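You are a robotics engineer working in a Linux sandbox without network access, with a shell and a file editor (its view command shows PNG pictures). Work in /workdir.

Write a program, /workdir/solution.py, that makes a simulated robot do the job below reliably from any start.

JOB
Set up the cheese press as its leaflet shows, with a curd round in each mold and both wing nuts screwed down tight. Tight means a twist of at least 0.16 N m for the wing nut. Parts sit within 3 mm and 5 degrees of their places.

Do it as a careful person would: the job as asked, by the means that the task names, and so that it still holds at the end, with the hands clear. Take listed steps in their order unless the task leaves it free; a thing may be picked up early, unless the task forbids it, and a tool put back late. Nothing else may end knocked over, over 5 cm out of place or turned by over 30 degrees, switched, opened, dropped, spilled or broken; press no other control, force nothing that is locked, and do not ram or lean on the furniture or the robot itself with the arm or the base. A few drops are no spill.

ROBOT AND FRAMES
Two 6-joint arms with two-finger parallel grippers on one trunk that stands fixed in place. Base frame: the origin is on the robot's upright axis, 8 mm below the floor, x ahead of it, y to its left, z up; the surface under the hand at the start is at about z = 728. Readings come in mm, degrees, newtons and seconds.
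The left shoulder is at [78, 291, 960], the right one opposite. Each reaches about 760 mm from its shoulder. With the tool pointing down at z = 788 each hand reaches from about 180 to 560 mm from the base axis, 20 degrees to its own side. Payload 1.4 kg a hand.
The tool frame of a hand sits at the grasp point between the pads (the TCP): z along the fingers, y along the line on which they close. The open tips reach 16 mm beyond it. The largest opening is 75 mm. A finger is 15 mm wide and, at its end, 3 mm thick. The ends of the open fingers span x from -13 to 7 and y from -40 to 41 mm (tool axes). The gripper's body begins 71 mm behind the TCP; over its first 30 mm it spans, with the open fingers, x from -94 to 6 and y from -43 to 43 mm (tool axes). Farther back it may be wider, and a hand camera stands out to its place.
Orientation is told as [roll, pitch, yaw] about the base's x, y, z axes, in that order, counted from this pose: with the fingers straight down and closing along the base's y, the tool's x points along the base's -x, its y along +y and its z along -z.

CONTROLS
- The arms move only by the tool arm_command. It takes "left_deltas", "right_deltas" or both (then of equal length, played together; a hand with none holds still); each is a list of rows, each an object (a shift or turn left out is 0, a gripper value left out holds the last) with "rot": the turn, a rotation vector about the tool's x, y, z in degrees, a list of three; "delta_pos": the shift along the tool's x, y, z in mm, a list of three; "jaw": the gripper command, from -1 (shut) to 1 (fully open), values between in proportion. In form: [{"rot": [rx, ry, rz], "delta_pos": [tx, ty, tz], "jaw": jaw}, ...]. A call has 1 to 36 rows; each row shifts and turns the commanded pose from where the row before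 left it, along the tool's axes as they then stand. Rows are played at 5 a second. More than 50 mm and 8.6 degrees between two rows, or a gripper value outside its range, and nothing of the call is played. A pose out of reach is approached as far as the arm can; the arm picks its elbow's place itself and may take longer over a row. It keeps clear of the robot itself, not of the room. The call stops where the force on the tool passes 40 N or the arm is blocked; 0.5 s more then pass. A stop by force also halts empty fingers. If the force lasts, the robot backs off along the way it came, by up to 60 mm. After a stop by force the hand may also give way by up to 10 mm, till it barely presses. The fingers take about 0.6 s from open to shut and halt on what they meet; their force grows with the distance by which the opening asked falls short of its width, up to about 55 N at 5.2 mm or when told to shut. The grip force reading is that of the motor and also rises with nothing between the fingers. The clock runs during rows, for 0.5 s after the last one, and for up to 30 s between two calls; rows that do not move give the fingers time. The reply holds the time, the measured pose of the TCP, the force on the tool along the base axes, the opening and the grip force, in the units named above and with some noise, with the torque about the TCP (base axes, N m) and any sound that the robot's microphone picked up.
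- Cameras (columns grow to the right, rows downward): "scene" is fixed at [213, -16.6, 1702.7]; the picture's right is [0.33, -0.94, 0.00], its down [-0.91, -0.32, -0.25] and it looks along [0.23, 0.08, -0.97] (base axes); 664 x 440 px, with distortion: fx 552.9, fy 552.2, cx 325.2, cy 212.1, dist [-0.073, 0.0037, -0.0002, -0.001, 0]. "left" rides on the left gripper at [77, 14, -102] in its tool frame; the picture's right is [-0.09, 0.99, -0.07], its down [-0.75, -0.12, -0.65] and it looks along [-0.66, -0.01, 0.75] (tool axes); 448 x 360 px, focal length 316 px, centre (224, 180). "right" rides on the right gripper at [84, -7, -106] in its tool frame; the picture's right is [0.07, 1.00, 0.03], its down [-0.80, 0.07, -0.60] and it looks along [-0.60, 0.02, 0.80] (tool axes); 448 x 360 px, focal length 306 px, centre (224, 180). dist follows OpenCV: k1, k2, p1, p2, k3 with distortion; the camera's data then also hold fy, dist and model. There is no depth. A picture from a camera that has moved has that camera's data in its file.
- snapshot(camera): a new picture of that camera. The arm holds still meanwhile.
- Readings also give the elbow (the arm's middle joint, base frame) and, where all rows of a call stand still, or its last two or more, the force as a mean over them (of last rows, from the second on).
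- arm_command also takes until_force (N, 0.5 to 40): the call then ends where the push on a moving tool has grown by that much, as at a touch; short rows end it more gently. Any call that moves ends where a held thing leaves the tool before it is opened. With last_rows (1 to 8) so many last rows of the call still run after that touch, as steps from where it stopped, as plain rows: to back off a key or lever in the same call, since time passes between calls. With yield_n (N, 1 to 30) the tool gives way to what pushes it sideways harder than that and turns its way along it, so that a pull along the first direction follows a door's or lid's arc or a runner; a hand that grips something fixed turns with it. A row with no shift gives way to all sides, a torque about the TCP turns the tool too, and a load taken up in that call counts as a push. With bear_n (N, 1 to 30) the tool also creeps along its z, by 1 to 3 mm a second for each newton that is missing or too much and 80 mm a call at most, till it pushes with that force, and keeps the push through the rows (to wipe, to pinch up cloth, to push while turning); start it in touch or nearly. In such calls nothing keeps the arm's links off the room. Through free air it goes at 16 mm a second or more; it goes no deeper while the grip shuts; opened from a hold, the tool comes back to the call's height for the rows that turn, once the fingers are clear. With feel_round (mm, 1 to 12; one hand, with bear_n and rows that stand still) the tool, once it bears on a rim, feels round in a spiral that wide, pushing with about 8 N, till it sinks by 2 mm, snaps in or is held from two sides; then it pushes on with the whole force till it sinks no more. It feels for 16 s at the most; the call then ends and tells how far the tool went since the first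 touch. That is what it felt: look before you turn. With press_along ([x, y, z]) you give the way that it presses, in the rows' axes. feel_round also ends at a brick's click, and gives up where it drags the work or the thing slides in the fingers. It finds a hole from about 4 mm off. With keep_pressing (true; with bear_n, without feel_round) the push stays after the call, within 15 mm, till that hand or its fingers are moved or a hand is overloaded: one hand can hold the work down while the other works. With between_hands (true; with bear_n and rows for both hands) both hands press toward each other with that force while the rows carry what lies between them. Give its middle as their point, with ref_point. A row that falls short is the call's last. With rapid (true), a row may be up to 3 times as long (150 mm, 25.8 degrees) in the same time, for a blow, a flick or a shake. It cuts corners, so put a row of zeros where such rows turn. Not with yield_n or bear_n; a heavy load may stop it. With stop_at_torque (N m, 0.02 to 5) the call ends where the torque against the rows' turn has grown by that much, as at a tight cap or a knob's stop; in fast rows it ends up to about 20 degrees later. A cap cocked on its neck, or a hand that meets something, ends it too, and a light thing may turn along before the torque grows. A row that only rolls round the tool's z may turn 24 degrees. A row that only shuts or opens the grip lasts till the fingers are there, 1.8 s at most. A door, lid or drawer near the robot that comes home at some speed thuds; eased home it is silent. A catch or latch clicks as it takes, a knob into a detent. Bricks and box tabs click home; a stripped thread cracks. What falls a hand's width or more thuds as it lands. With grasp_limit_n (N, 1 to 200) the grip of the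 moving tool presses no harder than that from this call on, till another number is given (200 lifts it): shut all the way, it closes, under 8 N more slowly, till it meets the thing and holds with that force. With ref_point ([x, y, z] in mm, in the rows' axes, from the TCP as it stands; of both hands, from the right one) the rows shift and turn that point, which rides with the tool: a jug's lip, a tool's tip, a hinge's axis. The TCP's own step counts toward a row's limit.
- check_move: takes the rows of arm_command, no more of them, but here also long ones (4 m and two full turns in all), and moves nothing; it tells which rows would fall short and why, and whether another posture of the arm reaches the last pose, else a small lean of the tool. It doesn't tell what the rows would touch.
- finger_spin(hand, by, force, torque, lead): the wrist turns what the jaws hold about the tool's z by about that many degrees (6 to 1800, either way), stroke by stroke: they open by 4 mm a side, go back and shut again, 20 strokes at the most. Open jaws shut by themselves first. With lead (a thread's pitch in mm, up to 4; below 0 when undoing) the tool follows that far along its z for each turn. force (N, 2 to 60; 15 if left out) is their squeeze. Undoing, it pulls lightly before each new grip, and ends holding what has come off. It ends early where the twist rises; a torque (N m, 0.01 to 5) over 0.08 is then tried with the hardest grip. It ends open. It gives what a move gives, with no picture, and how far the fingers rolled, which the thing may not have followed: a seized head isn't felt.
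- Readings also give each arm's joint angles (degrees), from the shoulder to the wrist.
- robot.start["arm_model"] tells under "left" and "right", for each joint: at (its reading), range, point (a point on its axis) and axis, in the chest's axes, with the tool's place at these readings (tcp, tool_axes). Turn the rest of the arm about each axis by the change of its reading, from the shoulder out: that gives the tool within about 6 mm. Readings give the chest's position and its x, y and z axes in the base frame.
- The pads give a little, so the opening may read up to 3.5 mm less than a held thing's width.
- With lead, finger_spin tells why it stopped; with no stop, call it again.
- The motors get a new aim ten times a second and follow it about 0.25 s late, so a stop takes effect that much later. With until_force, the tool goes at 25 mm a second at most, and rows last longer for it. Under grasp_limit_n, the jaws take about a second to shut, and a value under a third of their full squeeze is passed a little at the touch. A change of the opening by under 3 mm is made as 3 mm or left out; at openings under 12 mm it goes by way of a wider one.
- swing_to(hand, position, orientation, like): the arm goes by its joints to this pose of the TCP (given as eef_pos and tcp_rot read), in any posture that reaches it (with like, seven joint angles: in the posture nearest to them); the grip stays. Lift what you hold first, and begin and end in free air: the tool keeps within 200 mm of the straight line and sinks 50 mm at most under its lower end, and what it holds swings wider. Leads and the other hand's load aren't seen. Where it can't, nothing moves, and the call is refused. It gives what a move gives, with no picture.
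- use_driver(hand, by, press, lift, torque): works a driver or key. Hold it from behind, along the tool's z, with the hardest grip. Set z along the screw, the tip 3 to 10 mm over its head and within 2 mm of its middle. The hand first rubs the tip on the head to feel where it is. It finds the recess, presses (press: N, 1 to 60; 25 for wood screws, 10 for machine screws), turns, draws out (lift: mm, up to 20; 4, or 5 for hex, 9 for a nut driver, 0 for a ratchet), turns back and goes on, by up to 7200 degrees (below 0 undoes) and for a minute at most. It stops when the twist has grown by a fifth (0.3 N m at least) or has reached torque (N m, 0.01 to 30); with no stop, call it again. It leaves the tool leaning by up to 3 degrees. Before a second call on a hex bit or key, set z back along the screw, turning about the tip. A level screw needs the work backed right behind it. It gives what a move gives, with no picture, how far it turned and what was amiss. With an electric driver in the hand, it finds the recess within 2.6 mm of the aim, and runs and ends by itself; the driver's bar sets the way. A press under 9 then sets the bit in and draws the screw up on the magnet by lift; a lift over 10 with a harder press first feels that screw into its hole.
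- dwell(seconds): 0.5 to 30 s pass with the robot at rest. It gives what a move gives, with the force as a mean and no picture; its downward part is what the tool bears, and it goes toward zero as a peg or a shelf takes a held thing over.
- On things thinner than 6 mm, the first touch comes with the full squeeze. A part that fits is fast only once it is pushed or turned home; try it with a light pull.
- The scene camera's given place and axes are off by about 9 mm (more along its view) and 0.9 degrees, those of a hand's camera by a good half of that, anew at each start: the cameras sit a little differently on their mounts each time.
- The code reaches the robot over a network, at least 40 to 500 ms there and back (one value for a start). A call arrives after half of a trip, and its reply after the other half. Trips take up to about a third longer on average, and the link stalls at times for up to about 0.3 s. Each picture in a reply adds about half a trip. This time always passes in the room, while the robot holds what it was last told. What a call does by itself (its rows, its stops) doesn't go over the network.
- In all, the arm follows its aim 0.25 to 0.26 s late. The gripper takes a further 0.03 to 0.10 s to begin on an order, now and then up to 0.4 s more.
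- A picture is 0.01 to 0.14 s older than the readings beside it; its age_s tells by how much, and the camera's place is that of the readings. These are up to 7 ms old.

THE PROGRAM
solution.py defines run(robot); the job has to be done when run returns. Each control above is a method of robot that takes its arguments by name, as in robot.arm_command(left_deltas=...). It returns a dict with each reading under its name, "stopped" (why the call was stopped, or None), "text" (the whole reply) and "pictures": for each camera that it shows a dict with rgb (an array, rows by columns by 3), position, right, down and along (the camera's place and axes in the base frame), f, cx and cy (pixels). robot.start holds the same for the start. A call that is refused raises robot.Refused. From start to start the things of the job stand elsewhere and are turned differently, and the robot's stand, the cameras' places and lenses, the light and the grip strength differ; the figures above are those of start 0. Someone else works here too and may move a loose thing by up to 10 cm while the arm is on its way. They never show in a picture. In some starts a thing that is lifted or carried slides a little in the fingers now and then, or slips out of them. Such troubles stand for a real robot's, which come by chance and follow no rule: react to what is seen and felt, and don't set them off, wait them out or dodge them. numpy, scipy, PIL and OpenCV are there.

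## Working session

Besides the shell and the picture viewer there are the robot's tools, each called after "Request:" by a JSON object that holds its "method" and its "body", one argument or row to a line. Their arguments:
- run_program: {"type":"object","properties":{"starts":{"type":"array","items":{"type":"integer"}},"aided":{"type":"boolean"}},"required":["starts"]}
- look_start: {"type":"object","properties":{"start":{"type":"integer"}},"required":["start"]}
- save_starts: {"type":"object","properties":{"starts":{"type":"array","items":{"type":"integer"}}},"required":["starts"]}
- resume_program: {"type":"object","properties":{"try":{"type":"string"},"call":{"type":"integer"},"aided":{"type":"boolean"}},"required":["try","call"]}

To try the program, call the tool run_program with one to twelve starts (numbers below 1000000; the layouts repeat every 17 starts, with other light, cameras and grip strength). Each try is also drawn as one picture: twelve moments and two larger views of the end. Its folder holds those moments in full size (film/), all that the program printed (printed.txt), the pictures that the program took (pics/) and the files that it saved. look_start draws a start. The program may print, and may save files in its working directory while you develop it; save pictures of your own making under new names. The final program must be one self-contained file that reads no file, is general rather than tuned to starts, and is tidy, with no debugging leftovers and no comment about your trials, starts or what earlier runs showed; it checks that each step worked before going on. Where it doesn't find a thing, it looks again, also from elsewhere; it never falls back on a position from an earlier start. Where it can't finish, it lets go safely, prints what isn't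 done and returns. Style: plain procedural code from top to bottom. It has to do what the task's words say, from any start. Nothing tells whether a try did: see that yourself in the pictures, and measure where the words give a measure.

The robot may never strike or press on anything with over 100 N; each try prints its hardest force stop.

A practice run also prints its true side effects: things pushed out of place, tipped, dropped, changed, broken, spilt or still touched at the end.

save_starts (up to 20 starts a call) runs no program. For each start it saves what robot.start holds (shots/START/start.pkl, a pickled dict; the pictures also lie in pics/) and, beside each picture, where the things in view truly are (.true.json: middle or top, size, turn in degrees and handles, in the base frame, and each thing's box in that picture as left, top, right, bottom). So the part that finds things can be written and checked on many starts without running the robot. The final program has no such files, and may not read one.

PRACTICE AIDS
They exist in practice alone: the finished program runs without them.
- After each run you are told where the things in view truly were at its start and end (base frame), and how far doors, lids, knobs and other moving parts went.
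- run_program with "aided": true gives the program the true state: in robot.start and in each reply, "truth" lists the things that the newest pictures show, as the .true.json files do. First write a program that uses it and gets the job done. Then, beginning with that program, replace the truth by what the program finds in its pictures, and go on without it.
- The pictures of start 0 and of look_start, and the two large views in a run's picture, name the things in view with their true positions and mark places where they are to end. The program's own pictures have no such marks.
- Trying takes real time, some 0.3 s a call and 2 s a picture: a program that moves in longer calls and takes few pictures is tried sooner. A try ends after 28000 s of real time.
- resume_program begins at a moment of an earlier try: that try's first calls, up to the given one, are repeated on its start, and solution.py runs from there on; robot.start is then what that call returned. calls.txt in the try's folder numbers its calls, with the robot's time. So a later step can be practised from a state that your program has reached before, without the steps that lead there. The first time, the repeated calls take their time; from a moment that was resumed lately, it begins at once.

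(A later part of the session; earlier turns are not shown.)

```bash
cd /workdir; cat src/p4_move.py src/p5_find.py
```

```text
# ---------------------------------------------------------------- moving an arm

FRICTION = np.array([0.25, 1.0, 0.55, 0.6, 0.55, 0.55])
STIFFNESS = np.array([80, 80, 80, 10, 10, 10])
OPENING = 75.0


def note(reply):
    for hand, arm in ARMS.items():
        arm.update(angles=read_angles(reply, hand), width=reply[hand + '_grip_width'],
                   force=np.array(reply[hand + '_contact_force']),
                   torque=np.array(reply[hand + '_wrist_torque']))
        arm['posture'] = true_angles(hand, arm['angles'], arm['way'])
        arm['tool'] = tool_at(hand, arm['posture'])
        if arm['held']:
            thing, closing = arm['held'], arm['hold'][1, :3]
            thing['pose'] = arm['tool'] @ arm['hold']
            if thing['kind'] == 'curd':
                give = np.clip(1 - arm['width'] / (45 * WORLD['scale']), 0, 0.25)
                thing['squash'] = frame(rotation=np.eye(3) - give * np.outer(closing, closing))


def tool_at(hand, posture):
    return chain(hand, posture, foot_error(hand))[-1]


def posture_for(hand, tool):
    return inverse(hand, inv(foot_error(hand)) @ tool)


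def rows_through(hand, commands):
    poses = forward(hand, np.vstack([ARMS[hand]['command'], commands]))
    return [dict(delta_pos=step[:3, 3].round(4).tolist(), rot=turn_of(step[:3, :3]).round(4).tolist())
            for step in inv(poses[:-1]) @ poses[1:]]


def send(hand, commands, **options):
    """Plays motor commands, one a row. Gives the reason of a stop, or None."""
    arm = ARMS[hand]
    for first in range(0, len(commands), 36):
        rows = rows_through(hand, commands[first:first + 36])
        rows[0]['jaw'] = 2 * arm['opening'] / OPENING - 1
        reply = WORLD['robot'].arm_command(**{hand + '_deltas': rows}, **options)
        arm['command'] = commands[first + len(rows) - 1]
        note(reply)
        if reply['stopped']:
            arm['command'] = arm['angles']
            return reply['stopped']
        if 'out of reach' in reply['text']:
            restart_command(hand, reply)
            return 'out of reach'
    return None


def restart_command(hand, reply):
    """Makes the measured pose the commanded one, after a call that left the command unknown."""
    ARMS[hand]['command'] = read_angles(reply, hand)
    try:
        note(WORLD['robot'].swing_to(hand=hand, position=reply[hand + '_eef_pos'],
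                                     orientation=reply[hand + '_tcp_rot']))
    except WORLD['robot'].Refused:
        note(reply)


def subdivide(hand, postures, step):
    """The postures of a way, without its first, with no more than step mm between two."""
    fine = []
    for a, b in zip(postures, postures[1:]):
        tools = forward(hand, np.linspace(a, b, 9))
        moves = inv(tools[:-1]) @ tools[1:]
        turns = np.degrees(norm(moves[:, :3, :3] - np.eye(3), axis=(1, 2)) / np.sqrt(2))
        most = 8 * max(norm(moves[:, :3, 3], axis=1).max(), 5.8 * turns.max())
        fine += list(np.linspace(a, b, int(max(most, 4 * abs(b - a).max()) / step) + 2)[1:])
    return np.array(fine)


def droop(hand, posture):
    """By how much the joints give under the weight of what the hand bears."""
    arm = ARMS[hand]
    if not arm['load']:
        return 0
    links = chain(hand, posture)
    lever = np.degrees(jacobian(links, (links[-1] @ arm['hold'])[:3, 3])[2]) / 1000
    return np.degrees(arm['load'] * lever / STIFFNESS)


def follow(hand, postures, step=44, rest=2, free=True, **options):
    """Goes through true postures, leading each joint by what its friction holds it back.

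    What a move in free air falls short by corrects the friction and sag expected from then on.
    """
    arm = ARMS[hand]
    commands, before = [arm['command']], arm['posture']
    for posture in subdivide(hand, [arm['posture'], *postures], step):
        arm['way'] = np.clip(arm['way'] + (posture - before) / 0.15, -1, 1)
        before, aim = posture, motor_angles(hand, posture) + GEAR_LAG * arm['way']
        lead = arm['friction'] * arm['way'] + arm['sag'] + droop(hand, posture)
        commands.append(np.clip(aim + lead, LOWEST - 1, HIGHEST + 1))
    moved = abs(aim - arm['angles']) > 0.8
    commands = subdivide(hand, commands, 48)
    stopped = send(hand, np.vstack([commands] + [commands[-1]] * rest), **options)
    if free and rest and not stopped:
        short = np.clip(aim - arm['angles'], -3, 3) * moved
        arm['sag'] = arm['sag'] + short - 0.8 * np.clip(short, -0.3, 0.3)
        arm['friction'] = np.maximum(arm['friction'] + 0.15 * np.clip(short, -0.4, 0.4) * arm['way'], 0)
    return stopped


def set_jaws(hand, opening, force=200):
    ARMS[hand]['opening'] = min(opening, OPENING)
    send(hand, np.tile(ARMS[hand]['command'], (3, 1)), grasp_limit_n=force)


def look(hand):
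    arm = ARMS[hand]
    picture = WORLD['robot'].snapshot(camera=hand)['pictures'][hand]
    return make_view(hand, picture, arm['angles'], arm['way'], arm['width'])


def begin(robot):
    WORLD.update(robot=robot, level=np.eye(4), scale=1.0, doubt=0.03, things=[])
    for hand in HANDS:
        angles = read_angles(robot.start, hand)
        ARMS[hand] = dict(calibration=CALIBRATION, command=angles, way=np.zeros(6), friction=FRICTION,
                          sag=np.zeros(6), cast=np.zeros(3), opening=OPENING, held=None, load=0, ahead=[],
                          mount=inv(forward(hand, angles)) @ camera_pose(robot.start['pictures'][hand]))
    note(robot.start)


MIRROR = {'left': np.ones(6), 'right': np.array([-1, 1, 1, 1, -1, -1])}
HOME = np.array([0, -15, 22, -12, 0, 0])
SURVEY = np.array([[-4, 1, 13, -13, 0, 4], [-6, 20, -8, -12, 0, -54], [-6, -4, 24, -46, -2, -93],
                   [-15, 12, 3, -29, -20, -89], [-36, 21, -3, -46, -2, -108], [-34, 41, -40, -8, -21, -27],
                   [-32, 18, -6, -13, 0, 77], [-31, 3, 12, -33, 18, 95], [-52, 33, -28, -7, 14, 50],
                   [-39, 18, -2, -6, -2, 9], [-42, -5, 23, -22, 26, 13], [-4, -10, 26, -25, -29, 10]])


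def survey():
    """Overlapping pictures of the whole work place from both hands, high above all things."""
    views = []
    for hand in HANDS:
        follow(hand, [HOME * MIRROR[hand]])
    for hand in HANDS:
        for posture in SURVEY * MIRROR[hand]:
            follow(hand, [posture], rest=3)
            views.append(look(hand))
        follow(hand, [HOME * MIRROR[hand]])
    return views


# ---------------------------------------------------------------- finding the board and the parts

CELL = 3.0
PLAN = np.dstack(np.meshgrid(np.arange(120, 820, CELL), np.arange(-480, 480, CELL), indexing='ij'))
TABLE_HEIGHT = 728
# Turns logarithms of red, green and blue into brightness, redness and yellowness.
TONE = np.array([[1 / 3, 1, 0], [1 / 3, -1, 1], [1 / 3, 0, -1]], np.float32)


def at_height(places, height):
    return np.concatenate([places[..., :2], (np.zeros(places.shape[:-1]) + height)[..., None]], -1)


def tones_at(views, points):
    """What colour each view shows at an array (rows, columns) of points; NaN where it shows none."""
    tones = []
    for view in views:
        pixels = project(view, points)[0]
        tones.append(np.where(sample(view['free'], pixels)[..., None] > 0.9,
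                              sample(view['colour'], pixels) @ TONE - ARMS[view['hand']]['cast'], np.nan))
    return np.array(tones)


def share(flags, tones):
    """In what share of the views that show a place the flag is set."""
    return flags.sum(0) / (np.isfinite(tones[..., 0]).sum(0) + 0.5)


def board_guess(views, height):
    tones = tones_at(views, at_height(PLAN, height))
    centre = (abs(PLAN - [450, 0]) < [130, 200]).all(-1)
    usual = np.zeros((len(views), 1, 1, 3))
    for hand in HANDS:
        own = np.array([view['hand'] == hand for view in views])
        seen = tones[own][:, centre].reshape(-1, 3)
        usual[own] = np.median(seen[seen[:, 1] < np.nanmedian(seen[:, 1])], 0)
    like = share(norm((tones - usual) * [0.3, 1, 1], axis=-1) < 0.15, tones) > 0.4
    labels, _ = ndimage.label(ndimage.binary_opening(like, iterations=2))
    cells = PLAN[labels == 1 + np.bincount(labels.ravel())[1:].argmax()]
    place, sides, angle = cv2.minAreaRect(cells.astype(np.float32))
    board = new_thing('board', frame([*place, height], turn(Z * (angle + 90 * (sides[1] > sides[0])))))
    board['size'] = np.array([(max(sides) + CELL) / 550, (min(sides) + CELL) / 338, 1])
    return board


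def find_board(views):
    """Fits the work board and turns the frame of reference so that the board lies level."""
    loose = np.diag(np.square([20, 20, 20, 2, 2, 3, 0.05, 0.05, 0.01]))
    boards = [board_guess(views, TABLE_HEIGHT + rise) for rise in (-15, -5, 5, 15, 25)]
    for board in boards:
        fit([board], [loose], views, (9, 7, 6, 5, 4, 3, 3, 2, 2), 0.5)
    board = WORLD['board'] = max(boards, key=lambda thing: thing['score'])
    place = board['pose'][:3, 3]
    WORLD['level'] = frame(place, turn(np.degrees(cross(board['pose'][:3, 2], Z)))) @ frame(-place)
    board['pose'] = WORLD['level'] @ board['pose']
    for view in views:
        locate_camera(view)
    top = at_height(PLAN, place[2])
    for hand in HANDS:
        tones = tones_at([view for view in views if view['hand'] == hand], top)
        ARMS[hand]['cast'] = np.nanmedian(tones[:, off_board(PLAN) < 0], (0, 1))


BOARD_THICKNESS = 12.0
COUNTS = {'base': 1, 'pan': 1, 'bar': 1, 'curd': 2, 'mold': 2, 'follower': 2, 'spring': 2, 'washer': 2, 'nut': 2}
# Each kind's tone against the board's, and how far it may differ from that.
TONES = {'base': ([-.2, .62, .7], [.6, .1, .28]), 'pan': ([.5, .25, .11], [.25, .06, .07]),
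         'bar': ([-.2, .58, .57], [.6, .1, .2]), 'curd': ([0, .4, .77], [.7, .09, .2]),
         'mold': ([-.1, .25, .16], [.45, .06, .07]), 'follower': ([-.6, .62, .62], [.7, .1, .18]),
         'spring': ([-.8, -.25, -.45], [.6, .17, .15]), 'washer': ([-.95, .27, .06], [.35, .08, .07]),
         'nut': ([-.3, .26, .08], [.8, .08, .1])}
# The ways in which a kind can rest: its rotation, and after what turn about the upright it looks the same.
STANDING, LYING = (np.eye(3), 1), (turn(X * 90), 180)
RESTS = {'base': [(np.eye(3), 180)], 'pan': [(np.eye(3), 180)], 'bar': [(np.eye(3), 180), LYING],
         'curd': [STANDING, LYING], 'mold': [STANDING, LYING], 'spring': [STANDING, LYING],
         'follower': [STANDING, (turn(X * 112), 360)], 'washer': [STANDING],
         'nut': [(np.eye(3), 180), *[(turn(X * 90) @ turn(Z * roll), 360) for roll in (18, -18)]]}


def off_board(places):
    """How far places lie outside the board's outline; below zero on the board."""
    board = WORLD['board']
    local = (places[..., :2] - board['pose'][:2, 3]) @ board['pose'][:2, :2]
    return (abs(local) - board['size'][:2] * [275, 169]).max(-1)


def ground(places):
    return WORLD['board']['pose'][2, 3] - BOARD_THICKNESS * (off_board(places) > 0)


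def likeness(kind, tones):
    usual, spread = TONES[kind]
    return np.nan_to_num(1 / (1 + (norm((tones - usual) / spread, axis=-1) / 2.3) ** 6))


def best_views(views, place, count):
    """The nearest views that show a place and its surroundings."""
    around = place + 20 * np.array([[X, -X, Y, -Y, 0 * X]])
    worth = np.array([sample(view['free'], project(view, around)[0]).mean() ** 2 / norm(view['pose'][:3, 3] - place)
                      for view in views])
    return [views[k] for k in np.argsort(-worth)[:count] if worth[k] > 0]


def edge_maps(view):
    """For eight directions: how clearly an edge of that direction runs near each pixel."""
    if 'bins' not in view:
        field = view['edges'] * view['free'][..., None]
        maps = []
        for angle in np.arange(8) * np.pi / 4:
            here = np.maximum(field @ np.float32([np.cos(angle), np.sin(angle)]), 0) ** 2
            clear = here / (here + 2) * here / (dot(field, field) + 1e-9)
            maps.append(cv2.GaussianBlur(cv2.dilate(clear, np.ones((3, 3))), (0, 0), 1.0))
        view['bins'] = np.array(maps) - 0.7 * cv2.GaussianBlur(np.mean(maps, 0), (0, 0), 8)
        view['bins'] = np.where(view['free'] > 0, view['bins'], 0.15).astype(np.float16)
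    return view['bins']


def match_shifts(thing, shifts, views):
    """How well the thing's edges meet those of the pictures at each of many shifts."""
    number, local, ways = visible_edges(thing, views, ())
    pose, total, count = sized(thing), np.zeros(len(shifts)), 10
    for k, view in enumerate(views):
        own = np.flatnonzero(number == k)
        own = own[::len(own) // 40 + 1]
        rotation, maps = view['pose'][:3, :3], edge_maps(view)
        points = (carry(pose, local[own]) - view['pose'][:3, 3]) @ rotation
        normal = cross(points, ways[own] @ pose[:3, :3].T @ rotation)
        direction = np.round(np.arctan2(normal[:, 1], normal[:, 0]) * 8 / np.pi).astype(int) % 8
        x, y, z = (points.T[:, :, None] + (shifts @ rotation).T[:, None]).astype(np.float32)
        column = (x / z * view['f'] + view['centre'][0] + 0.5).astype(int).clip(0, maps.shape[2] - 1)
        row = (y / z * view['f'] + view['centre'][1] + 0.5).astype(int).clip(0, maps.shape[1] - 1)
        total += maps[direction[:, None], row, column].sum(0, np.float32)
        count += len(own)
    return total / count


def resting(kind, rotation, place):
    """A thing so turned, with its middle over a place and its lowest point at that place's height."""
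    thing = new_thing(kind, frame(rotation=rotation))
    lowest = carry(sized(thing), SHAPES[kind]['skin'])[:, 2].min()
    thing['pose'][:3, 3] = place - [*middle(thing)[:2], lowest]
    return thing


def guesses(kind, cells, views):
    """For each way of resting, the best of some neighbouring cells to put such a thing on."""
    centre = cells.mean(0)
    outward = unit(np.array([*(off_board(centre + np.eye(2)) - off_board(centre)), 0]))
    on_edge = abs(off_board(cells)) < 0.6 * SHAPES[kind]['reach']
    found = []
    for (rotation, period), lean in itertools.product(RESTS[kind], (0, 14, 27)):
        places = at_height(cells, ground(cells))
        if lean:
            places = at_height(cells[on_edge], WORLD['board']['pose'][2, 3] - BOARD_THICKNESS)
        if not len(places) or (lean and period > 1):
            continue
        for spin in np.arange(0, period, min(360 / SHAPES[kind]['reach'], 18)):
            thing = resting(kind, turn(cross(Z, outward) * lean) @ turn(Z * spin) @ rotation, places.mean(0))
            scores = match_shifts(thing, places - places.mean(0), views)
            thing['pose'][:3, 3] += places[scores.argmax()] - places.mean(0)
            thing['score'] = scores.max()
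            found.append(thing)
    return sorted(found, key=lambda thing: -thing['score'])[:3]


def coloured_right(thing, views):
    """In what share of the pictures the thing's inside has the colour of its kind."""
    skin = SHAPES[thing['kind']]['skin']
    inside = SHAPES[thing['kind']]['middle'] * 0.3 + skin * 0.7
    tones = tones_at(views, carry(sized(thing), inside)[None]).reshape(-1, 3)
    return share(likeness(thing['kind'], tones), tones)


def overlap(thing, others):
    skin = carry(sized(thing), SHAPES[thing['kind']]['skin'])
    return any(norm(middle(other) - middle(thing)) < 12 or (distance(other, skin) < 0).mean() > 0.12 for other in others)


def bare_ground(views):
    """The cells of the plan in which some pictures show the plain board or table."""
    points = at_height(PLAN, ground(PLAN))
    tones = tones_at(views, points)
    beside = off_board(PLAN)
    table = np.nanmedian(tones[:, (beside > 8) & (beside < 30)], (0, 1))
    plain = norm((tones - (beside > 0)[..., None] * table) * [0.22, 1, 1], axis=-1) < 0.14
    for k, view in enumerate(views):
        busy = cv2.dilate(norm(view['edges'], axis=2), np.ones((5, 5)))
        plain[k] &= sample(busy, project(view, points)[0]) < 1.5
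    return share(plain, tones)


def detect(kind, views, area, others):
    """The things of a kind that the views show in an area of the plan, the likeliest first."""
    height = {'nut': 7, 'follower': 12}.get(kind, min(SHAPES[kind]['middle'][2], 22))
    points = at_height(PLAN, ground(PLAN) + height)
    tones = tones_at(views, points)
    blur = {'base': 22, 'pan': 16, 'bar': 7, 'curd': 7, 'mold': 8, 'follower': 6}.get(kind, 2)
    likely = area & (ndimage.gaussian_filter(share(likeness(kind, tones), tones), blur / CELL)
                     > (0.35 if blur == 2 else 0.55))
    for other in others:
        likely[likely] = distance(other, points[likely]) > 3
    cells, rough = PLAN[likely], []
    tiles = np.unique(cells // 60, axis=0, return_inverse=True)[1].ravel()
    for tile in np.unique(tiles):
        near = best_views(views, points[likely][tiles == tile].mean(0), 6)
        rough += guesses(kind, cells[tiles == tile], near) if near else []
    rough = sorted(rough, key=lambda thing: -thing['score'])[:20]
    for thing in rough:
        near = best_views(views, middle(thing), 10)
        thing['rough'] = thing['score']
        fit([thing], [freedom(6, 3, 8, 10, WORLD['doubt'])], near, (5, 4, 3, 3, 2, 2), others=others)
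        thing['colour'] = coloured_right(thing, near)
        thing['worth'] = (thing['score'] + thing['rough']) / 2 * min(1, 0.4 + thing['colour'])
        thing['views'] = near[:6]
    found = []
    for thing in sorted(rough, key=lambda thing: -thing['worth']):
        if not overlap(thing, [*others, *found]):
            found.append(thing)
    return found
```

```bash
cd /workdir; cat src/p6_plan.py
```

```text
# ---------------------------------------------------------------- planning ways and grips

# Balls that cover an arm with some room to spare: link, place on it, radius.
ARM_BALLS = [*[(1, (0, 0, z), 55) for z in (190, 264)], *[(2, (x, 0, 55), 48) for x in (40, 95, 150, 200, 245)],
             *[(3, (x, 0, -74), 42) for x in (0, 35, 65)], (3, (30, 0, -35), 42),
             *[(6, (-44, 0, z), 37) for z in (-100, -125, -150)],
             *[(6, (x, y, -74), 17) for x in np.linspace(-83, -9, 5) for y in np.linspace(-38, 38, 5)],
             *[(6, (x, 0, -125), 16) for x in (0, 20, 40, 60)]]
CAMERA_RADIUS = 20
PLATE_FRONT, PLATE_LOW, PLATE_HIGH, WIDEST = 170, 794, 865, 475


def finger_balls(opening):
    balls = []
    for z in (14.7, 11, 6, 0, -8, -18, -30, -43, -54):
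        least, most, _, back = (np.interp(-z, -FINGER[:, 0], column) for column in FINGER.T[1:])
        count = 2 + int((most - least - back) / max(0.7 * back, 5))
        balls += [(x, side * (opening + back) / 2, z, back / 2) for side in (1, -1)
                  for x in np.linspace(least + back / 2, most - back / 2, count)]
    return np.array(balls)


def arm_balls(hand, postures, opening, loaded=True):
    """The places (posture, ball, xyz) and radii of balls that cover an arm and what it holds."""
    arm, links = ARMS[hand], chain(hand, postures, foot_error(hand))
    on_tool = [finger_balls(opening), [[*point(mount(hand), -13 * Z), CAMERA_RADIUS]]]
    if loaded and arm['held']:
        skin = carry(arm['hold'], SHAPES[arm['held']['kind']]['skin'] * arm['held']['size'])
        on_tool.append(np.c_[skin, np.zeros(len(skin))])
    on_tool = np.vstack(on_tool)
    places = [carry(links[link], np.array([place], float)) for link, place, _ in ARM_BALLS]
    return (np.concatenate([carry(links[6], on_tool[:, :3]), *places], -2),
            np.r_[on_tool[:, 3], [radius for _, _, radius in ARM_BALLS]])


def map_clutter(bare):
    """A cautious guess at the height of whatever stands beside and behind the board."""
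    board, points = WORLD['board'], at_height(PLAN, ground(PLAN) + 10)
    ahead = board['pose'][:2, 1] * np.sign(board['pose'][0, 1])
    behind = (PLAN - board['pose'][:2, 3]) @ ahead > -169 * board['size'][1]
    clutter = ndimage.binary_opening((bare < 0.15) & (off_board(PLAN) > 5) & behind, iterations=2)
    for thing in WORLD['things']:
        clutter &= distance(thing, points) > 25
    breadth = ndimage.maximum_filter(ndimage.distance_transform_edt(clutter), 25) * CELL
    WORLD['clutter'] = np.maximum(clutter * np.minimum(1.5 * breadth, 60), behind * (off_board(PLAN) - 130))


def clutter_at(points):
    cells = np.clip(((points[..., :2] - PLAN[0, 0]) / CELL).astype(int), 0, np.array(PLAN.shape[:2]) - 1)
    return WORLD['clutter'][cells[..., 0], cells[..., 1]]


def clearance(hand, postures, opening, things, loaded=True, floor=1):
    """The least gap between the arm and its surroundings in each posture.

    Gaps to the ground count floor times, so that fingers which must go near it aren't held against a grip.
    """
    arm, other = ARMS[hand], ARMS[OTHER[hand]]
    points, radii = arm_balls(hand, postures, opening, loaded)
    above = points[..., 2] - WORLD['board']['pose'][2, 3]
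    clutter = clutter_at(points)
    as_read = forward(hand, postures + arm['angles'] - arm['posture']) @ inv(tool_at(hand, postures))
    x, y, z = np.moveaxis(carry(as_read, points), -1, 0)
    gaps = np.min([np.where(clutter > 0, above + BOARD_THICKNESS - clutter, 99), WIDEST - abs(y),
                   np.hypot(np.maximum(x - PLATE_FRONT, 0), z - np.clip(z, PLATE_LOW, PLATE_HIGH)),
                   np.maximum(np.hypot(x - 60, abs(y) - 300) - 60, abs(z - 920) - 70),
                   np.hypot(x + 40, np.maximum(abs(y) - 40, 0)) - 85], 0)
    for thing in things:
        near = norm(points - middle(thing), axis=-1) < SHAPES[thing['kind']]['reach'] + radii + 30
        gaps[near] = np.minimum(gaps[near], distance(thing, points[near]))
    for posture in (other['posture'], *other['ahead']) if loaded or other['held'] else [HOME]:
        places, sizes = arm_balls(OTHER[hand], posture, other['width'])
        near = ((points > places.min(0) - 110) & (points < places.max(0) + 110)).all(-1)
        gaps[near] = np.minimum(gaps[near], (cdist(points[near], places) - sizes).min(1))
    to_ground = np.minimum(np.maximum(above, off_board(points)), above + BOARD_THICKNESS) - radii
    return np.minimum(gaps - radii, np.maximum(to_ground, floor * to_ground)).min(1)


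def joint_room(postures):
    """How many degrees the joint nearest to its limit has left; below zero if out of reach."""
    room = np.minimum(postures - LOWEST, HIGHEST - postures).min(-1)
    return np.nan_to_num(np.minimum(room, (postures[..., 2] + 66) / 2), nan=-99)


def room(hand, postures):
    return joint_room(postures - ARMS[hand]['calibration'][:6])


def lying_about():
    return [thing for thing in WORLD['things'] if all(thing is not arm['held'] for arm in ARMS.values())]


def straight(hand, start, goal, step):
    """The postures that take the tool from one pose to another along a straight line."""
    shift, rotation = goal[:3, 3] - start[:3, 3], turn_of(goal[:3, :3] @ start[:3, :3].T)
    count = 1 + int(max(norm(shift), 3 * norm(rotation)) / step)
    return posture_for(hand, np.array([frame(start[:3, 3] + shift * part, turn(rotation * part) @ start[:3, :3])
                                       for part in np.linspace(0, 1, count + 1)[1:]]))


def ways_to(hand, goal):
    """Lists of postures that lead to a goal: level ones for a loaded hand, then many by length."""
    arm, chance = ARMS[hand], np.random.default_rng(0)
    start, ways = arm['posture'], [[]]
    for _ in range(400):
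        marks = np.sort(chance.choice([0, 0, 0.2, 0.5, 0.8, 1, 1], chance.integers(1, 4)))
        stops = start + np.outer(marks, goal - start)
        inward, upward = chance.random((2, len(stops), 1)) ** 1.5
        stops += (HOME - stops) * [0, 1, 1, 1, 0.5, 0] * inward - upward * [0, 40, 0, 0, 0, 0]
        if room(hand, stops).min() > 0 and stops[:, 1].min() > -35:
            ways.append(list(np.repeat(stops, 2, 0)))
    ways.sort(key=lambda way: sum(norm(step * [1, 1, 1, 0.7, 0.5, 0.3]) + 3 for step in np.diff([start, *way, goal], axis=0)))
    ends = arm['tool'], tool_at(hand, goal)
    for rise in (140, 100, 70, 45, 20, 0) if arm['held'] else ():
        up, over = (shifted(end, Z * (max(ends[0][2, 3], ends[1][2, 3]) + rise - end[2, 3])) for end in ends)
        way = np.vstack([straight(hand, a, b, 30) for a, b in ((ends[0], up), (up, over), (over, ends[1]))])
        if room(hand, way).min() > 0 and abs(np.diff(way, axis=0)).max() < 30:
            ways.insert(0, list(way))
    return ways


def travel(hand, goal, rest=2):
    """Takes the first way to a posture that keeps well clear of everything, or else the clearest."""
    arm, best, best_gap = ARMS[hand], None, -np.inf
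    for way in ways_to(hand, goal):
        postures = np.vstack([arm['posture'], subdivide(hand, [arm['posture'], *way, goal], 20)])
        gaps = clearance(hand, postures, max(arm['width'], arm['opening']), lying_about())
        gone = 0.3 * np.r_[0, norm(np.diff(tool_at(hand, postures)[:, :3, 3], axis=0), axis=1).cumsum()]
        wanted = np.minimum(np.minimum(gaps[0] + gone, gaps[-1] + gone[-1] - gone) - 5, 22)
        if (gaps - wanted).min() > best_gap and (gaps > np.minimum(wanted, 3)).all():
            best, best_gap = way, (gaps - wanted).min()
        if best_gap >= 0:
            break
    if best is None:
        raise RuntimeError(f'no free way for the {hand} arm')
    step = 44 if not arm['held'] else 14 if arm['held']['kind'] == 'base' else 32
    stopped = follow(hand, [*best, goal], step, rest)
    if stopped:
        raise RuntimeError(f'the {hand} arm was stopped: {stopped}')


def slide(hand, tool, step=12, **options):
    postures = straight(hand, ARMS[hand]['tool'], tool, 0.9 * step)
    if room(hand, postures[-1]) < -4:
        raise RuntimeError(f'the {hand} arm does not reach')
    return follow(hand, postures[np.isfinite(postures).all(1)], step * 2, **options)


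def grip_on(place, depth, rotation):
    """A tool pose in a thing's frame that has a place between the fingers, depth mm past the TCP."""
    return frame(place, rotation @ DOWN) @ frame([-np.interp(depth, [0, 13], [-2, 2]), 0, -depth])


# Where each kind is held: place, depth between the fingers, turn of the hand, width, handicap.
HANDLES = {
    'base': [((ROD_X, 0, z), -2, turn(Z * spin), 2 * ROD_RADIUS, 3 * abs(np.cos(np.radians(spin))))
             for z in (110, 150) for spin in range(0, 360, 30)],
    'pan': [((x, 36.2, 10), 11, turn(Z * spin), 3, abs(x) / 8) for x in range(-32, 33, 8) for spin in (0, 180)],
    'bar': [((x, 0, 10), 8, turn(0 * Z), 30.6, abs(x) / 8) for x in range(-36, 37, 12)],
    'curd': [((0, 0, 22), depth, turn(0 * Z), 46, depth / 3) for depth in (6, 12)],
    'mold': [((0, 0, z), 6, turn(0 * Z), 55.7, (46 - z) / 7) for z in (46, 32)],
    'follower': [((0, 0, 32), 7, turn(0 * Z), 22, 0)],
    'spring': [((0, 0, z), depth, turn(0 * Z), 17, depth / 2) for z, depth in ((15, 8), (15, 12))],
    'washer': [((0, 0, 5.2), 12.5, turn(0 * Z), 24, 0)],
    'nut': [((0, 0, 5.5), 12.5, turn(0 * Z), 15.5, 0), ((0, 0, 16), 9, turn(Z * 90), 40, 0),
            *[((0, 0, 5.2), 10, turn(X * 90) @ turn(Z * spin), 10.5, 12) for spin in (0, 180)]]}
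STEEPEST = {'pan': 30, 'bar': 40, 'washer': 50, 'nut': 50, 'base': 80}


def grips(kind):
    """The ways to hold a kind: the tool's pose in its frame, the width held, and a handicap."""
    steepest, scale = STEEPEST.get(kind, 110), WORLD['scale']
    found = [(grip_on(np.array(place) * scale, depth, rotation @ turn(Y * pitch)), width * scale,
              handicap + abs(pitch) / (30 if kind == 'base' else 10))
             for place, depth, rotation, width, handicap in HANDLES[kind]
             for pitch in range(-steepest, steepest + 1, 5 if steepest == 50 else 10)]
    return [np.array(column) for column in zip(*found)]


def symmetries(thing):
    """The turns in its own frame that leave a thing looking the same."""
    kind, centre = thing['kind'], SHAPES[thing['kind']]['middle'] * Z * thing['size']
    spins = range(0, 360, 15 if RESTS[kind][0] is STANDING else 180)
    flips = (0, 180) if kind in ('bar', 'curd', 'mold', 'spring', 'washer') else (0,)
    return np.array([frame(centre, turn(Z * spin) @ turn(X * flip)) @ frame(-centre) for flip in flips for spin in spins])


def way_out(tools):
    """The direction in which open fingers leave a thing: between upward and backward."""
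    closing = tools[..., :3, 1]
    return unit(Z - closing * closing[..., 2:] - tools[..., :3, 2])


def shifted(poses, shift):
    moved = poses.copy()
    moved[..., :3, 3] += shift
    return moved


def rate_tools(hand, tools, shifts, opening, things):
    """How good each tool pose is, when the hand must pass through its shifted copies."""
    postures = np.array([posture_for(hand, shifted(tools, shift)) for shift in shifts])
    spare = room(hand, postures).min(0)
    gaps = np.where(spare > 0, 7.0, -4)
    for stage in postures:
        left = gaps > -4
        if left.any():
            gaps[left] = np.minimum(gaps[left], clearance(hand, stage[left], opening, things, False, 4))
    worth = -12 * np.exp(-gaps / 2.5) - 12 / (np.clip(spare, 0, 12) + 2) - abs(postures[0, :, 5]) / 120
    return np.where(gaps > -4, worth, -np.inf)


def rate_grips(hand, thing, poses, heights, slack, things):
    """For each grip on a thing at any of these poses: the best tool pose and its worth.

    The fingers stand open by slack; the hand comes from the given heights, or along its way out if none.
    """
    holds, widths, _ = grips(thing['kind'])
    copies = (np.array(poses)[:, None] @ symmetries(thing)).reshape(-1, 4, 4)
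    tools = copies @ holds[:, None]
    worth = np.full(tools.shape[:2], -np.inf)
    for width in np.unique(widths):
        chosen = (widths == width)[:, None] & (tools[..., 2, 2] < -0.1)
        shifts = [Z * height for height in heights] or [way_out(tools[chosen]) * back for back in (0, 15, 45)]
        worth[chosen] = rate_tools(hand, tools[chosen], shifts, min(width + slack, OPENING), things)
    return tools[np.arange(len(tools)), worth.argmax(1)], worth.max(1)
```

```bash
cd /workdir; cat src/p7_act.py src/p8_set.py
```

```text
# ---------------------------------------------------------------- looking, taking and putting down

SQUEEZE = {'curd': 3, 'mold': 15, 'spring': 20, 'follower': 30, 'washer': 30, 'nut': 30}
WEIGHT = {'base': 5.35, 'bar': 0.75, 'pan': 0.5, 'curd': 0.6}
FOUND = 0.34


def park(hand):
    if abs(ARMS[hand]['posture'] - HOME).max() > 5:
        travel(hand, HOME, rest=0)


def vantage(hand, place, distances, slopes, appeal):
    """Brings the hand's camera to look at a place; appeal rates the directions of view."""
    options = np.array(list(itertools.product(distances, slopes, range(-130, 131, 10), (-25, 0, 25))))
    cameras = np.array([frame(place, turn(Z * bearing) @ turn(Y * (slope - 90)) @ DOWN @ turn(Z * (roll + 90)))
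                        @ frame(-far * Z, turn(X * -8)) for far, slope, bearing, roll in options])
    postures = posture_for(hand, cameras @ inv(mount(hand)))
    good = room(hand, postures) > 1
    options, eyes, postures = options[good], cameras[good, :3, 3], postures[good]
    gaps = clearance(hand, postures, ARMS[hand]['width'], lying_about()) if good.any() else np.zeros(1)
    if gaps.max() < 5:
        raise RuntimeError(f'the {hand} camera cannot look there')
    worth = appeal(unit(place - eyes)) - 30 * np.exp(-gaps / 8) - options[:, 0] / 100 - abs(options[:, 3]) / 80
    balls, radii = arm_balls(OTHER[hand], ARMS[OTHER[hand]]['posture'], ARMS[OTHER[hand]]['width'], False)
    beyond = np.maximum((balls - place) @ unit(eyes - place).T, 30)
    aside = norm(balls[:, None] - place - beyond[..., None] * unit(eyes - place), axis=-1) - radii[:, None]
    worth += np.clip(aside.min(0), -10, 15) / 8
    for thing in lying_about():
        if distance(thing, place[None])[0] > 12:
            worth -= 2 * hides(thing, np.tile(place, (len(eyes), 1)), eyes)
    travel(hand, postures[worth.argmax()], rest=3)


def take_stock(views):
    """Finds all parts that are neither held nor set up yet."""
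    bare = bare_ground(views)
    area = (off_board(PLAN) < 110) & (bare < 0.8)
    known = [thing for thing in WORLD['things'] if 'rides' in thing or thing.get('placed')]
    for kind, count in COUNTS.items():
        wanted = count - sum(thing['kind'] == kind for thing in known)
        if wanted:
            known += [thing for thing in detect(kind, views, area, known)[:wanted] if thing['worth'] > FOUND - 0.03]
        if kind == 'base' and known and WORLD['doubt'] > 0.01:
            WORLD.update(scale=known[0]['size'][0], doubt=1e-5)
    WORLD['things'] = known
    map_clutter(bare)


def find_again(hand, thing):
    """Looks from three sides for a thing that isn't where it was."""
    place, views, sights = middle(thing), [], [X]
    place[2] = ground(place) + 10
    for _ in range(3):
        vantage(hand, place, (290, 340), (45, 60, 75), lambda sight: 4 * cdist(sight, sights).min(1))
        views.append(look(hand))
        sights = [unit(place - view['pose'][:3, 3]) for view in views]
    area = (norm(PLAN - place[:2], axis=-1) < 130) & (off_board(PLAN) < 120) & (bare_ground(views) < 0.7)
    found = detect(thing['kind'], views, area, [other for other in lying_about() if other is not thing])
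    if not found or found[0]['worth'] < FOUND:
        raise RuntimeError(f'a {thing["kind"]} is not where it was')
    thing.update(found[0])


def still_there(hand, thing):
    """Takes a picture of a loose thing and, if it shows where it should, corrects its pose."""
    trial = dict(thing, views=thing['views'][-6:] + [look(hand)])
    fit([trial], [freedom(4, 2, 5, 8)], trial['views'], (8, 6, 4, 3, 2, 2), [2] * (len(trial['views']) - 1) + [0.3],
        [other for other in lying_about() if other is not thing])
    log('still', thing['kind'], middle(trial) - middle(thing), trial['scores'], trial['shown'][-1])
    if trial['scores'][-1] < 0.3:
        return False
    thing.update(trial)
    return True


def best_grip(thing, goals, heights):
    """The worth, hand and number of the best grip with which the thing can also be put at a goal."""
    others = [other for other in lying_about() if other is not thing]
    options = []
    for hand in HANDS:
        worth = (rate_grips(hand, thing, [thing['pose']], (), 14, lying_about())[1] - grips(thing['kind'])[2]
                 + rate_grips(hand, thing, goals, heights, 8, others)[1])
        options.append((worth.max(), hand, worth.argmax()))
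    return max(options)


def arrive(hand, tool, within):
    """Slides to a pose, and corrects while the tool rests too far from it."""
    for _ in range(3):
        stopped = slide(hand, tool)
        if stopped or norm(tool[:3, 3] - ARMS[hand]['tool'][:3, 3]) < within:
            return stopped
    return None


def grip_freedom(hand):
    """How a held thing may differ from where it is thought to be: mostly by sliding along the pads."""
    tool, thing = ARMS[hand]['tool'], ARMS[hand]['held']
    turns = np.vstack([tool[:3, :3].T * [[2], [5], [3]], thing['pose'][:3, 2] * 7 * (thing['kind'] == 'base')])
    moves = np.vstack([np.c_[tool[:3, :3].T * [[2.5], [1], [1.5]], np.zeros((3, 3))],
                       np.c_[np.radians(cross(turns, middle(thing) - tool[:3, 3])), turns]])
    return block_diag(moves.T @ moves, freedom(0, 0, 0, 0, 0.25 / SHAPES[thing['kind']]['reach'])[6:, 6:])


def refit(thing, spread, views, slack, others, enough):
    """Fits a thing from its last pose and, while that scores too little, from poses round about."""
    chance, best, pivot = np.random.default_rng(0), dict(score=-1), middle(thing)
    for number in range(20):
        shift, rotation, _ = chance.multivariate_normal(np.zeros(9), spread * number / 5).reshape(3, 3)
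        trial = dict(thing, pose=frame(pivot + shift, turn(rotation)) @ frame(-pivot) @ thing['pose'])
        fit([trial], [spread], views, (12, 9, 6, 4, 3, 3, 2, 2), slack, [other for other in others if other is not thing])
        if trial['score'] > best['score'] + 0.04:
            best = trial
        if best['score'] > enough:
            break
    thing.update(best)


def watch(hand, place, count, sights=()):
    """Pictures of a place from the hand's camera, from directions that differ from each other."""
    views, sights = [], [-Z, *sights]
    for _ in range(count):
        vantage(hand, place, (290, 340), (30, 45, 60, 75), lambda sight: 4 * cdist(sight, sights).min(1))
        views.append(look(hand))
        sights.append(unit(place - views[-1]['pose'][:3, 3]))
    return views


def close_on(hand, thing, width):
    """Shuts the fingers; the thing is held if they stop at its width."""
    arm = ARMS[hand]
    set_jaws(hand, 0, SQUEEZE.get(thing['kind'], 200))
    log('closed', thing['kind'], arm['width'], width)
    if not max(width - (12 if thing['kind'] == 'curd' else 5), 0.5) < arm['width'] < width + 4:
        return False
    arm.update(held=thing, hold=inv(arm['tool']) @ thing['pose'], grip_width=arm['width'],
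               load=WEIGHT.get(thing['kind'], 0) * WORLD['scale'] ** 3)
    return True


def check_width(hand):
    arm = ARMS[hand]
    if arm['width'] < max(arm['grip_width'] - 5, 0.4 * arm['grip_width']):
        kind = arm['held']['kind']
        arm.update(held=None, load=0)
        raise RuntimeError(f'the {kind} slipped out of the fingers')


def keep_grip(hand, view):
    arm = ARMS[hand]
    arm['hold'] = mount(hand) @ inv(view['fitted']) @ arm['held']['pose']
    log('size', arm['held']['kind'], '%.3f' % (arm['held']['size'][0] / WORLD['scale']), arm['hold'][:3, 3])
    arm['held']['size'] = np.full(3, WORLD['scale'])


def check_grip(hand, views=()):
    """Measures in pictures how the thing sits in the fingers."""
    arm = ARMS[hand]
    thing = arm['held']
    check_width(hand)
    views, before = [look(hand), *views], thing['pose']
    refit(thing, grip_freedom(hand), views, [0.1] + [1.5] * (len(views) - 1), lying_about(), 0.55)
    log('grip', thing['kind'], (thing['pose'] - before)[:3, 3] @ arm['tool'][:3, :3], turn_of(thing['pose'][:3, :3] @ before[:3, :3].T) @ arm['tool'][:3, :3], thing['scores'], thing['shown'], show=(views, [thing]))
    keep_grip(hand, views[0])


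def take(thing, goals, heights):
    """Picks a thing up so that it can be lowered from the given heights to one of the goals."""
    for _ in range(4):
        worth, hand, number = best_grip(thing, goals, heights)
        log('take', thing['kind'], middle(thing), 'tilt %.0f' % tilt(thing['pose']), hand, number, '%.1f' % worth)
        if worth == -np.inf:
            break
        hold, width, _ = (column[number] for column in grips(thing['kind']))
        park(OTHER[hand])
        ARMS[hand]['opening'] = min(max(width + 24, 55), OPENING)
        tool = rate_grips(hand, thing, [thing['pose']], (), 14, lying_about())[0][number]
        travel(hand, posture_for(hand, shifted(tool, 45 * way_out(tool))), rest=3)
        hold = inv(thing['pose']) @ tool
        if still_there(hand, thing):
            ARMS[hand]['opening'] = min(width + 14, OPENING)
            slide(hand, shifted(thing['pose'] @ hold, 16 * way_out(tool)))
            if still_there(hand, thing):
                arrive(hand, thing['pose'] @ hold, 2)
                log('at', (inv(thing['pose'] @ hold) @ ARMS[hand]['tool'])[:3, 3], show=(thing['views'][-1:], [thing]))
                if close_on(hand, thing, width):
                    ARMS[hand]['hold'][1, 3] -= (ARMS[hand]['hold'] @ hold)[1, 3]
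                    slide(hand, shifted(ARMS[hand]['tool'], 16 * Z), 6, rest=0)
                    slide(hand, shifted(tool, 45 * way_out(tool)))
                    check_grip(hand)
                    return hand
                set_jaws(hand, width + 14)
            slide(hand, shifted(tool, 45 * way_out(tool)))
        ARMS[hand]['opening'] = OPENING
        find_again(hand, thing)
    raise RuntimeError(f'a {thing["kind"]} could not be picked up')


def best_goal(hand, goals, heights):
    """Of the goals and their likes, the one that suits the way in which the thing is held."""
    arm = ARMS[hand]
    copies = (np.array(goals)[:, None] @ symmetries(arm['held'])).reshape(-1, 4, 4)
    worth = rate_tools(hand, copies @ inv(arm['hold']), [Z * height for height in heights],
                       arm['width'] + 9, lying_about())
    if worth.max() == -np.inf:
        raise RuntimeError(f'the {arm["held"]["kind"]} sits awkwardly in the fingers')
    return copies[worth.argmax()]


def let_go(hand, rise):
    """Takes the strain off the arm, so that it doesn't jump, opens the fingers and withdraws."""
    arm = ARMS[hand]
    arm['held'].update(views=[], squash=np.eye(4))
    send(hand, subdivide(hand, [arm['command'], arm['angles']], 15))
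    arm.update(held=None, load=0, sag=np.zeros(6))
    set_jaws(hand, arm['width'] + 10)
    slide(hand, shifted(arm['tool'], rise * Z), 20)
    arm['ahead'] = []


def move_to(thing, goals):
    """Carries a thing to one of some poses on the board."""
    hand = take(thing, goals, (0, 35))
    goal = best_goal(hand, goals, (0, 35))
    travel(hand, posture_for(hand, shifted(goal, 35 * Z) @ inv(ARMS[hand]['hold'])))
    check_grip(hand, watch(OTHER[hand], thing['pose'][:3, 3], thing['kind'] == 'base'))
    slide(hand, shifted(goal, 30 * Z) @ inv(ARMS[hand]['hold']), 6, rest=0)
    arrive(hand, shifted(goal, 8 * Z) @ inv(ARMS[hand]['hold']), 4)
    slide(hand, shifted(goal, -2 * Z) @ inv(ARMS[hand]['hold']), 4, free=False)
    let_go(hand, 35)
    set_jaws(hand, OPENING)
    views = [look(hand), look(OTHER[hand])]
    refit(thing, freedom(4, 2, 1, 4), views, 1, lying_about(), 0.5)
    log('moved', thing['kind'], (thing['pose'] - goal)[:3, 3], turn_of(thing['pose'][:3, :3] @ goal[:3, :3].T), thing['scores'], thing['shown'], show=(views, [thing]))
    thing['views'] = views
    if thing['score'] < FOUND:
        find_again(hand, thing)


def footprint(thing, poses):
    skin = SHAPES[thing['kind']]['skin']
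    return carry(poses, skin[skin[:, 2] < (25 if thing['kind'] == 'nut' else 3)][::2] * thing['size'] + 4 * Z)


def spots_on_board(spins, step):
    cells = PLAN[::step, ::step].reshape(-1, 2)
    cells = cells[(off_board(cells) < -20) & (cells[:, 0] > 285)]
    return np.array([frame(place, turn(Z * spin)) for spin in spins for place in at_height(cells, ground(cells))])


def free_spots(thing, others):
    """Some poses on the board, in easy reach, in which the thing has the most room."""
    poses = spots_on_board(range(0, RESTS[thing['kind']][0][1], 15), 5)
    poses = poses[(off_board(footprint(thing, poses)).max(1) < 40) & (clutter_at(footprint(thing, poses)).max(1) <= 0)]
    gaps = np.min([distance(other, footprint(thing, poses)).min(1) for other in others], 0)
    for other in others:
        gaps = np.minimum(gaps, distance(dict(thing, pose=np.eye(4)), carry(inv(poses), middle(other)[None])[:, 0] * [1, 1, 0] + 2 * Z))
    far = cdist(poses[:, :2, 3], [shoulder(hand)[:2] for hand in HANDS]).min(1)
    worth = -60 * np.exp(-gaps / 20) - np.maximum(far - 420, 0) / 6 - norm(poses[:, :3, 3] - middle(thing), axis=1) / 60
    chosen = []
    for k in np.argsort(-worth)[:200]:
        if gaps[k] > 6 and worth[k] > worth.max() - 12 and all(norm(poses[k] - pose) > 30 for pose in chosen):
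            chosen.append(poses[k])
    if not chosen:
        raise RuntimeError(f'there is no room for the {thing["kind"]}')
    return chosen[:4]


def work_spot(base, others):
    """Where both hands reach over the rods best, with few things in the way; and these things."""
    poses = spots_on_board((80, 90, 100), 3)
    poses = poses[(off_board(poses[:, :3, 3]) < -45) & (abs(poses[:, 1, 3]) < 30) & (poses[:, 0, 3] > 310)]
    rods = carry(poses, np.array([X, -X]) * ROD_X)[..., :2]
    far = norm(rods - [shoulder(hand)[:2] for hand in HANDS], axis=-1).max(1)
    blocked = np.array([distance(dict(base, pose=np.eye(4)), carry(inv(poses) @ sized(other), SHAPES[other['kind']]['skin'])
                                 * [1, 1, 0]).min(1) < 16 for other in others])
    best = (np.exp((far - 375) / 20) + blocked.sum(0) + 2 * abs(poses[:, 0, 0])).argmin()
    return poses[best], [other for other, in_way in zip(others, blocked[:, best]) if in_way]


def place_base(base):
    """Clears a spot near the robot and carries the base there."""
    spot, in_way = work_spot(base, [thing for thing in WORLD['things'] if thing is not base])
    log('spot', spot[:3, 3], [thing['kind'] for thing in in_way])
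    for thing in in_way:
        others = [other for other in WORLD['things'] if other is not thing]
        move_to(thing, free_spots(thing, others + [dict(base, pose=spot)]))
    move_to(base, [spot])


# ---------------------------------------------------------------- setting the parts up

# In the leaflet's order: each kind's distance from the base's middle, the height of its place, and
# the height of the top of what it has to pass over or into on its way there.
STACK = {'pan': (0, 27, ROD_TOP), 'curd': (SEAT_X, 34, 34), 'mold': (SEAT_X, 30, 70.4),
         'follower': (SEAT_X, 70.4, 87.6), 'bar': (0, 110.6, ROD_TOP), 'spring': (ROD_X, 128, ROD_TOP),
         'washer': (ROD_X, 153, ROD_TOP), 'nut': (ROD_X, 161.7, ROD_TOP)}


def press():
    base = WORLD['base']
    return [base] + [thing for thing in WORLD['things'] if thing.get('rides') is base]


def on_press(x, height):
    return WORLD['base']['pose'] @ frame(np.array([x, 0, height]) * WORLD['scale'])


def in_press(place):
    return point(inv(sized(WORLD['base'])), place)


def measure(thing, spread, views, slack):
    """Fits a thing and the press together."""
    parts = press()
    fit([*parts, thing], [freedom(2, 1.5, 0.3, 1)] * len(parts) + [spread], views, (8, 6, 4, 3, 3, 2, 2, 2), slack)


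def sight(hand):
    """Measures the held thing against the press, with both hands' cameras."""
    check_width(hand)
    thing, views = ARMS[hand]['held'], [look(hand), look(OTHER[hand])]
    before, was = thing['pose'], WORLD['base']['pose']
    measure(thing, grip_freedom(hand), views, [0.2, 1.5])
    log('sight', 'base', (WORLD['base']['pose'] - was)[:3, 3], WORLD['base']['scores'], thing['kind'], (thing['pose'] - before)[:3, 3], turn_of(thing['pose'][:3, :3] @ before[:3, :3].T), thing['scores'], thing['shown'], show=(views, [thing, *press()]))
    keep_grip(hand, views[0])


def bring(hand, pose, step, rest=2):
    arm = ARMS[hand]
    slide(hand, shifted(pose, arm['lead']) @ inv(arm['hold']), step, rest=rest, free=False)
    check_width(hand)


def lower(hand, pose, step, hole=0, gain=(0.6, 0.6, 0)):
    """Takes the held thing down to a pose and learns by how much the arm misses it. Gives the height left."""
    arm = ARMS[hand]
    bring(hand, pose, step)
    miss = point(arm['held']['pose'] - pose, hole * X)
    arm['lead'] = np.clip(arm['lead'] - np.clip(miss, -3, 3) * gain, -6, 6)
    log('lower', miss @ WORLD['base']['pose'][:3, :3], turn_of(arm['held']['pose'][:3, :3] @ pose[:3, :3].T), 'lead', arm['lead'] @ WORLD['base']['pose'][:3, :3], arm['force'])
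    return miss[2]


def thread(hand, x, top, holes, dip):
    """Dips the held thing on to a top again and again, correcting its aim, till it goes over it.

    holes are the places along the thing's x that meet a top; a thing with two leans toward the first.
    """
    thing, lean = ARMS[hand]['held'], frame(rotation=turn(Y * 5 * np.sign(holes[0])))
    for attempt in range(16 * len(holes)):
        sight(hand)
        misses = [in_press(point(sized(thing), hole * X)) - [x + hole, 0, top] for hole in holes]
        log('thread', *misses)
        outside = [hole for hole, miss in zip(holes, misses) if miss[2] > -dip / 2 or norm(miss[:2]) > 5]
        if not outside:
            return
        search = turn(Z * 137 * attempt) @ X * np.clip(attempt / len(holes) / 3 - 1, 0, 2)
        aim = on_press(x + outside[0], top) @ frame(search) @ lean @ frame(-outside[0] * WORLD['scale'] * X)
        bring(hand, shifted(aim, 8 * Z), 6, 1)
        if lower(hand, shifted(aim, -dip * Z), 3.5, outside[0]) > dip / 2:
            bring(hand, shifted(aim, 9 * Z), 6)
    raise RuntimeError(f'the {thing["kind"]} does not go into its place')


def settle(hand, x, height):
    """Sets the held thing down again and again till it stands on the middle of its place."""
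    for attempt in range(12):
        bring(hand, on_press(x, height + 10), 6, 1)
        lower(hand, on_press(x, height - 1), 3.5)
        sight(hand)
        miss = in_press(ARMS[hand]['held']['pose'][:3, 3]) - [x, 0, height]
        log('settle', miss)
        if norm(miss * [1, 1, 0.3]) < 1.1 + attempt / 8:
            return


def set_up(thing, side):
    """Takes a part to its place on the press."""
    kind = thing['kind']
    x, low, top = STACK[kind][0] * side, *STACK[kind][1:]
    rise = (max(top, low + 15) - low + 24) * WORLD['scale']
    heights = np.linspace(0, rise, 2 + int(rise / 35))
    hand = take(thing, [on_press(x, low)], heights)
    arm = ARMS[hand]
    arm['hold'] = arm['hold'] @ inv(best_goal(hand, [on_press(x, low)], heights)) @ on_press(x, low)
    tool = on_press(x, low) @ inv(arm['hold'])
    travel(hand, posture_for(hand, shifted(tool, rise * Z)))
    arm.update(ahead=[posture_for(hand, tool)], lead=np.zeros(3))
    own, closing = (tool @ mount(hand))[:3, 2], tool[:3, 1]
    vantage(OTHER[hand], on_press(x, top)[:3, 3], (200, 240, 280, 330)[not x:], (15, 25, 35, 50),
            lambda way: 3 * norm(cross(way, own), axis=1) - (4 if x else -2) * (way @ closing) ** 2)
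    sight(hand)
    lower(hand, on_press(x, top + (9 if x else 16)), 4, gain=0.7)
    if kind == 'nut':
        return hand
    if top > low:
        nearer = ROD_X * np.sign(in_press(tool[:3, 3])[0] + 1e-6)
        thread(hand, x, top, (0,) if x else (nearer, -nearer), 8)
    for height in np.arange(top - 25, low + 12, -30):
        lower(hand, on_press(x, height), 8)
    if kind in ('curd', 'mold'):
        settle(hand, x, low)
    else:
        lower(hand, on_press(x, low - 1), 6)
    let_go(hand, rise)
    views = [look(hand), look(OTHER[hand])]
    measure(thing, freedom(2, 2, 3, 2), views, [0.2, 1.5])
    log('SET', kind, in_press(thing['pose'][:3, 3]) - [x, 0, low], tilt(thing['pose']), thing['scores'], thing['shown'], show=(views, [thing, *press()]))
    thing['rides'] = WORLD['base']
```

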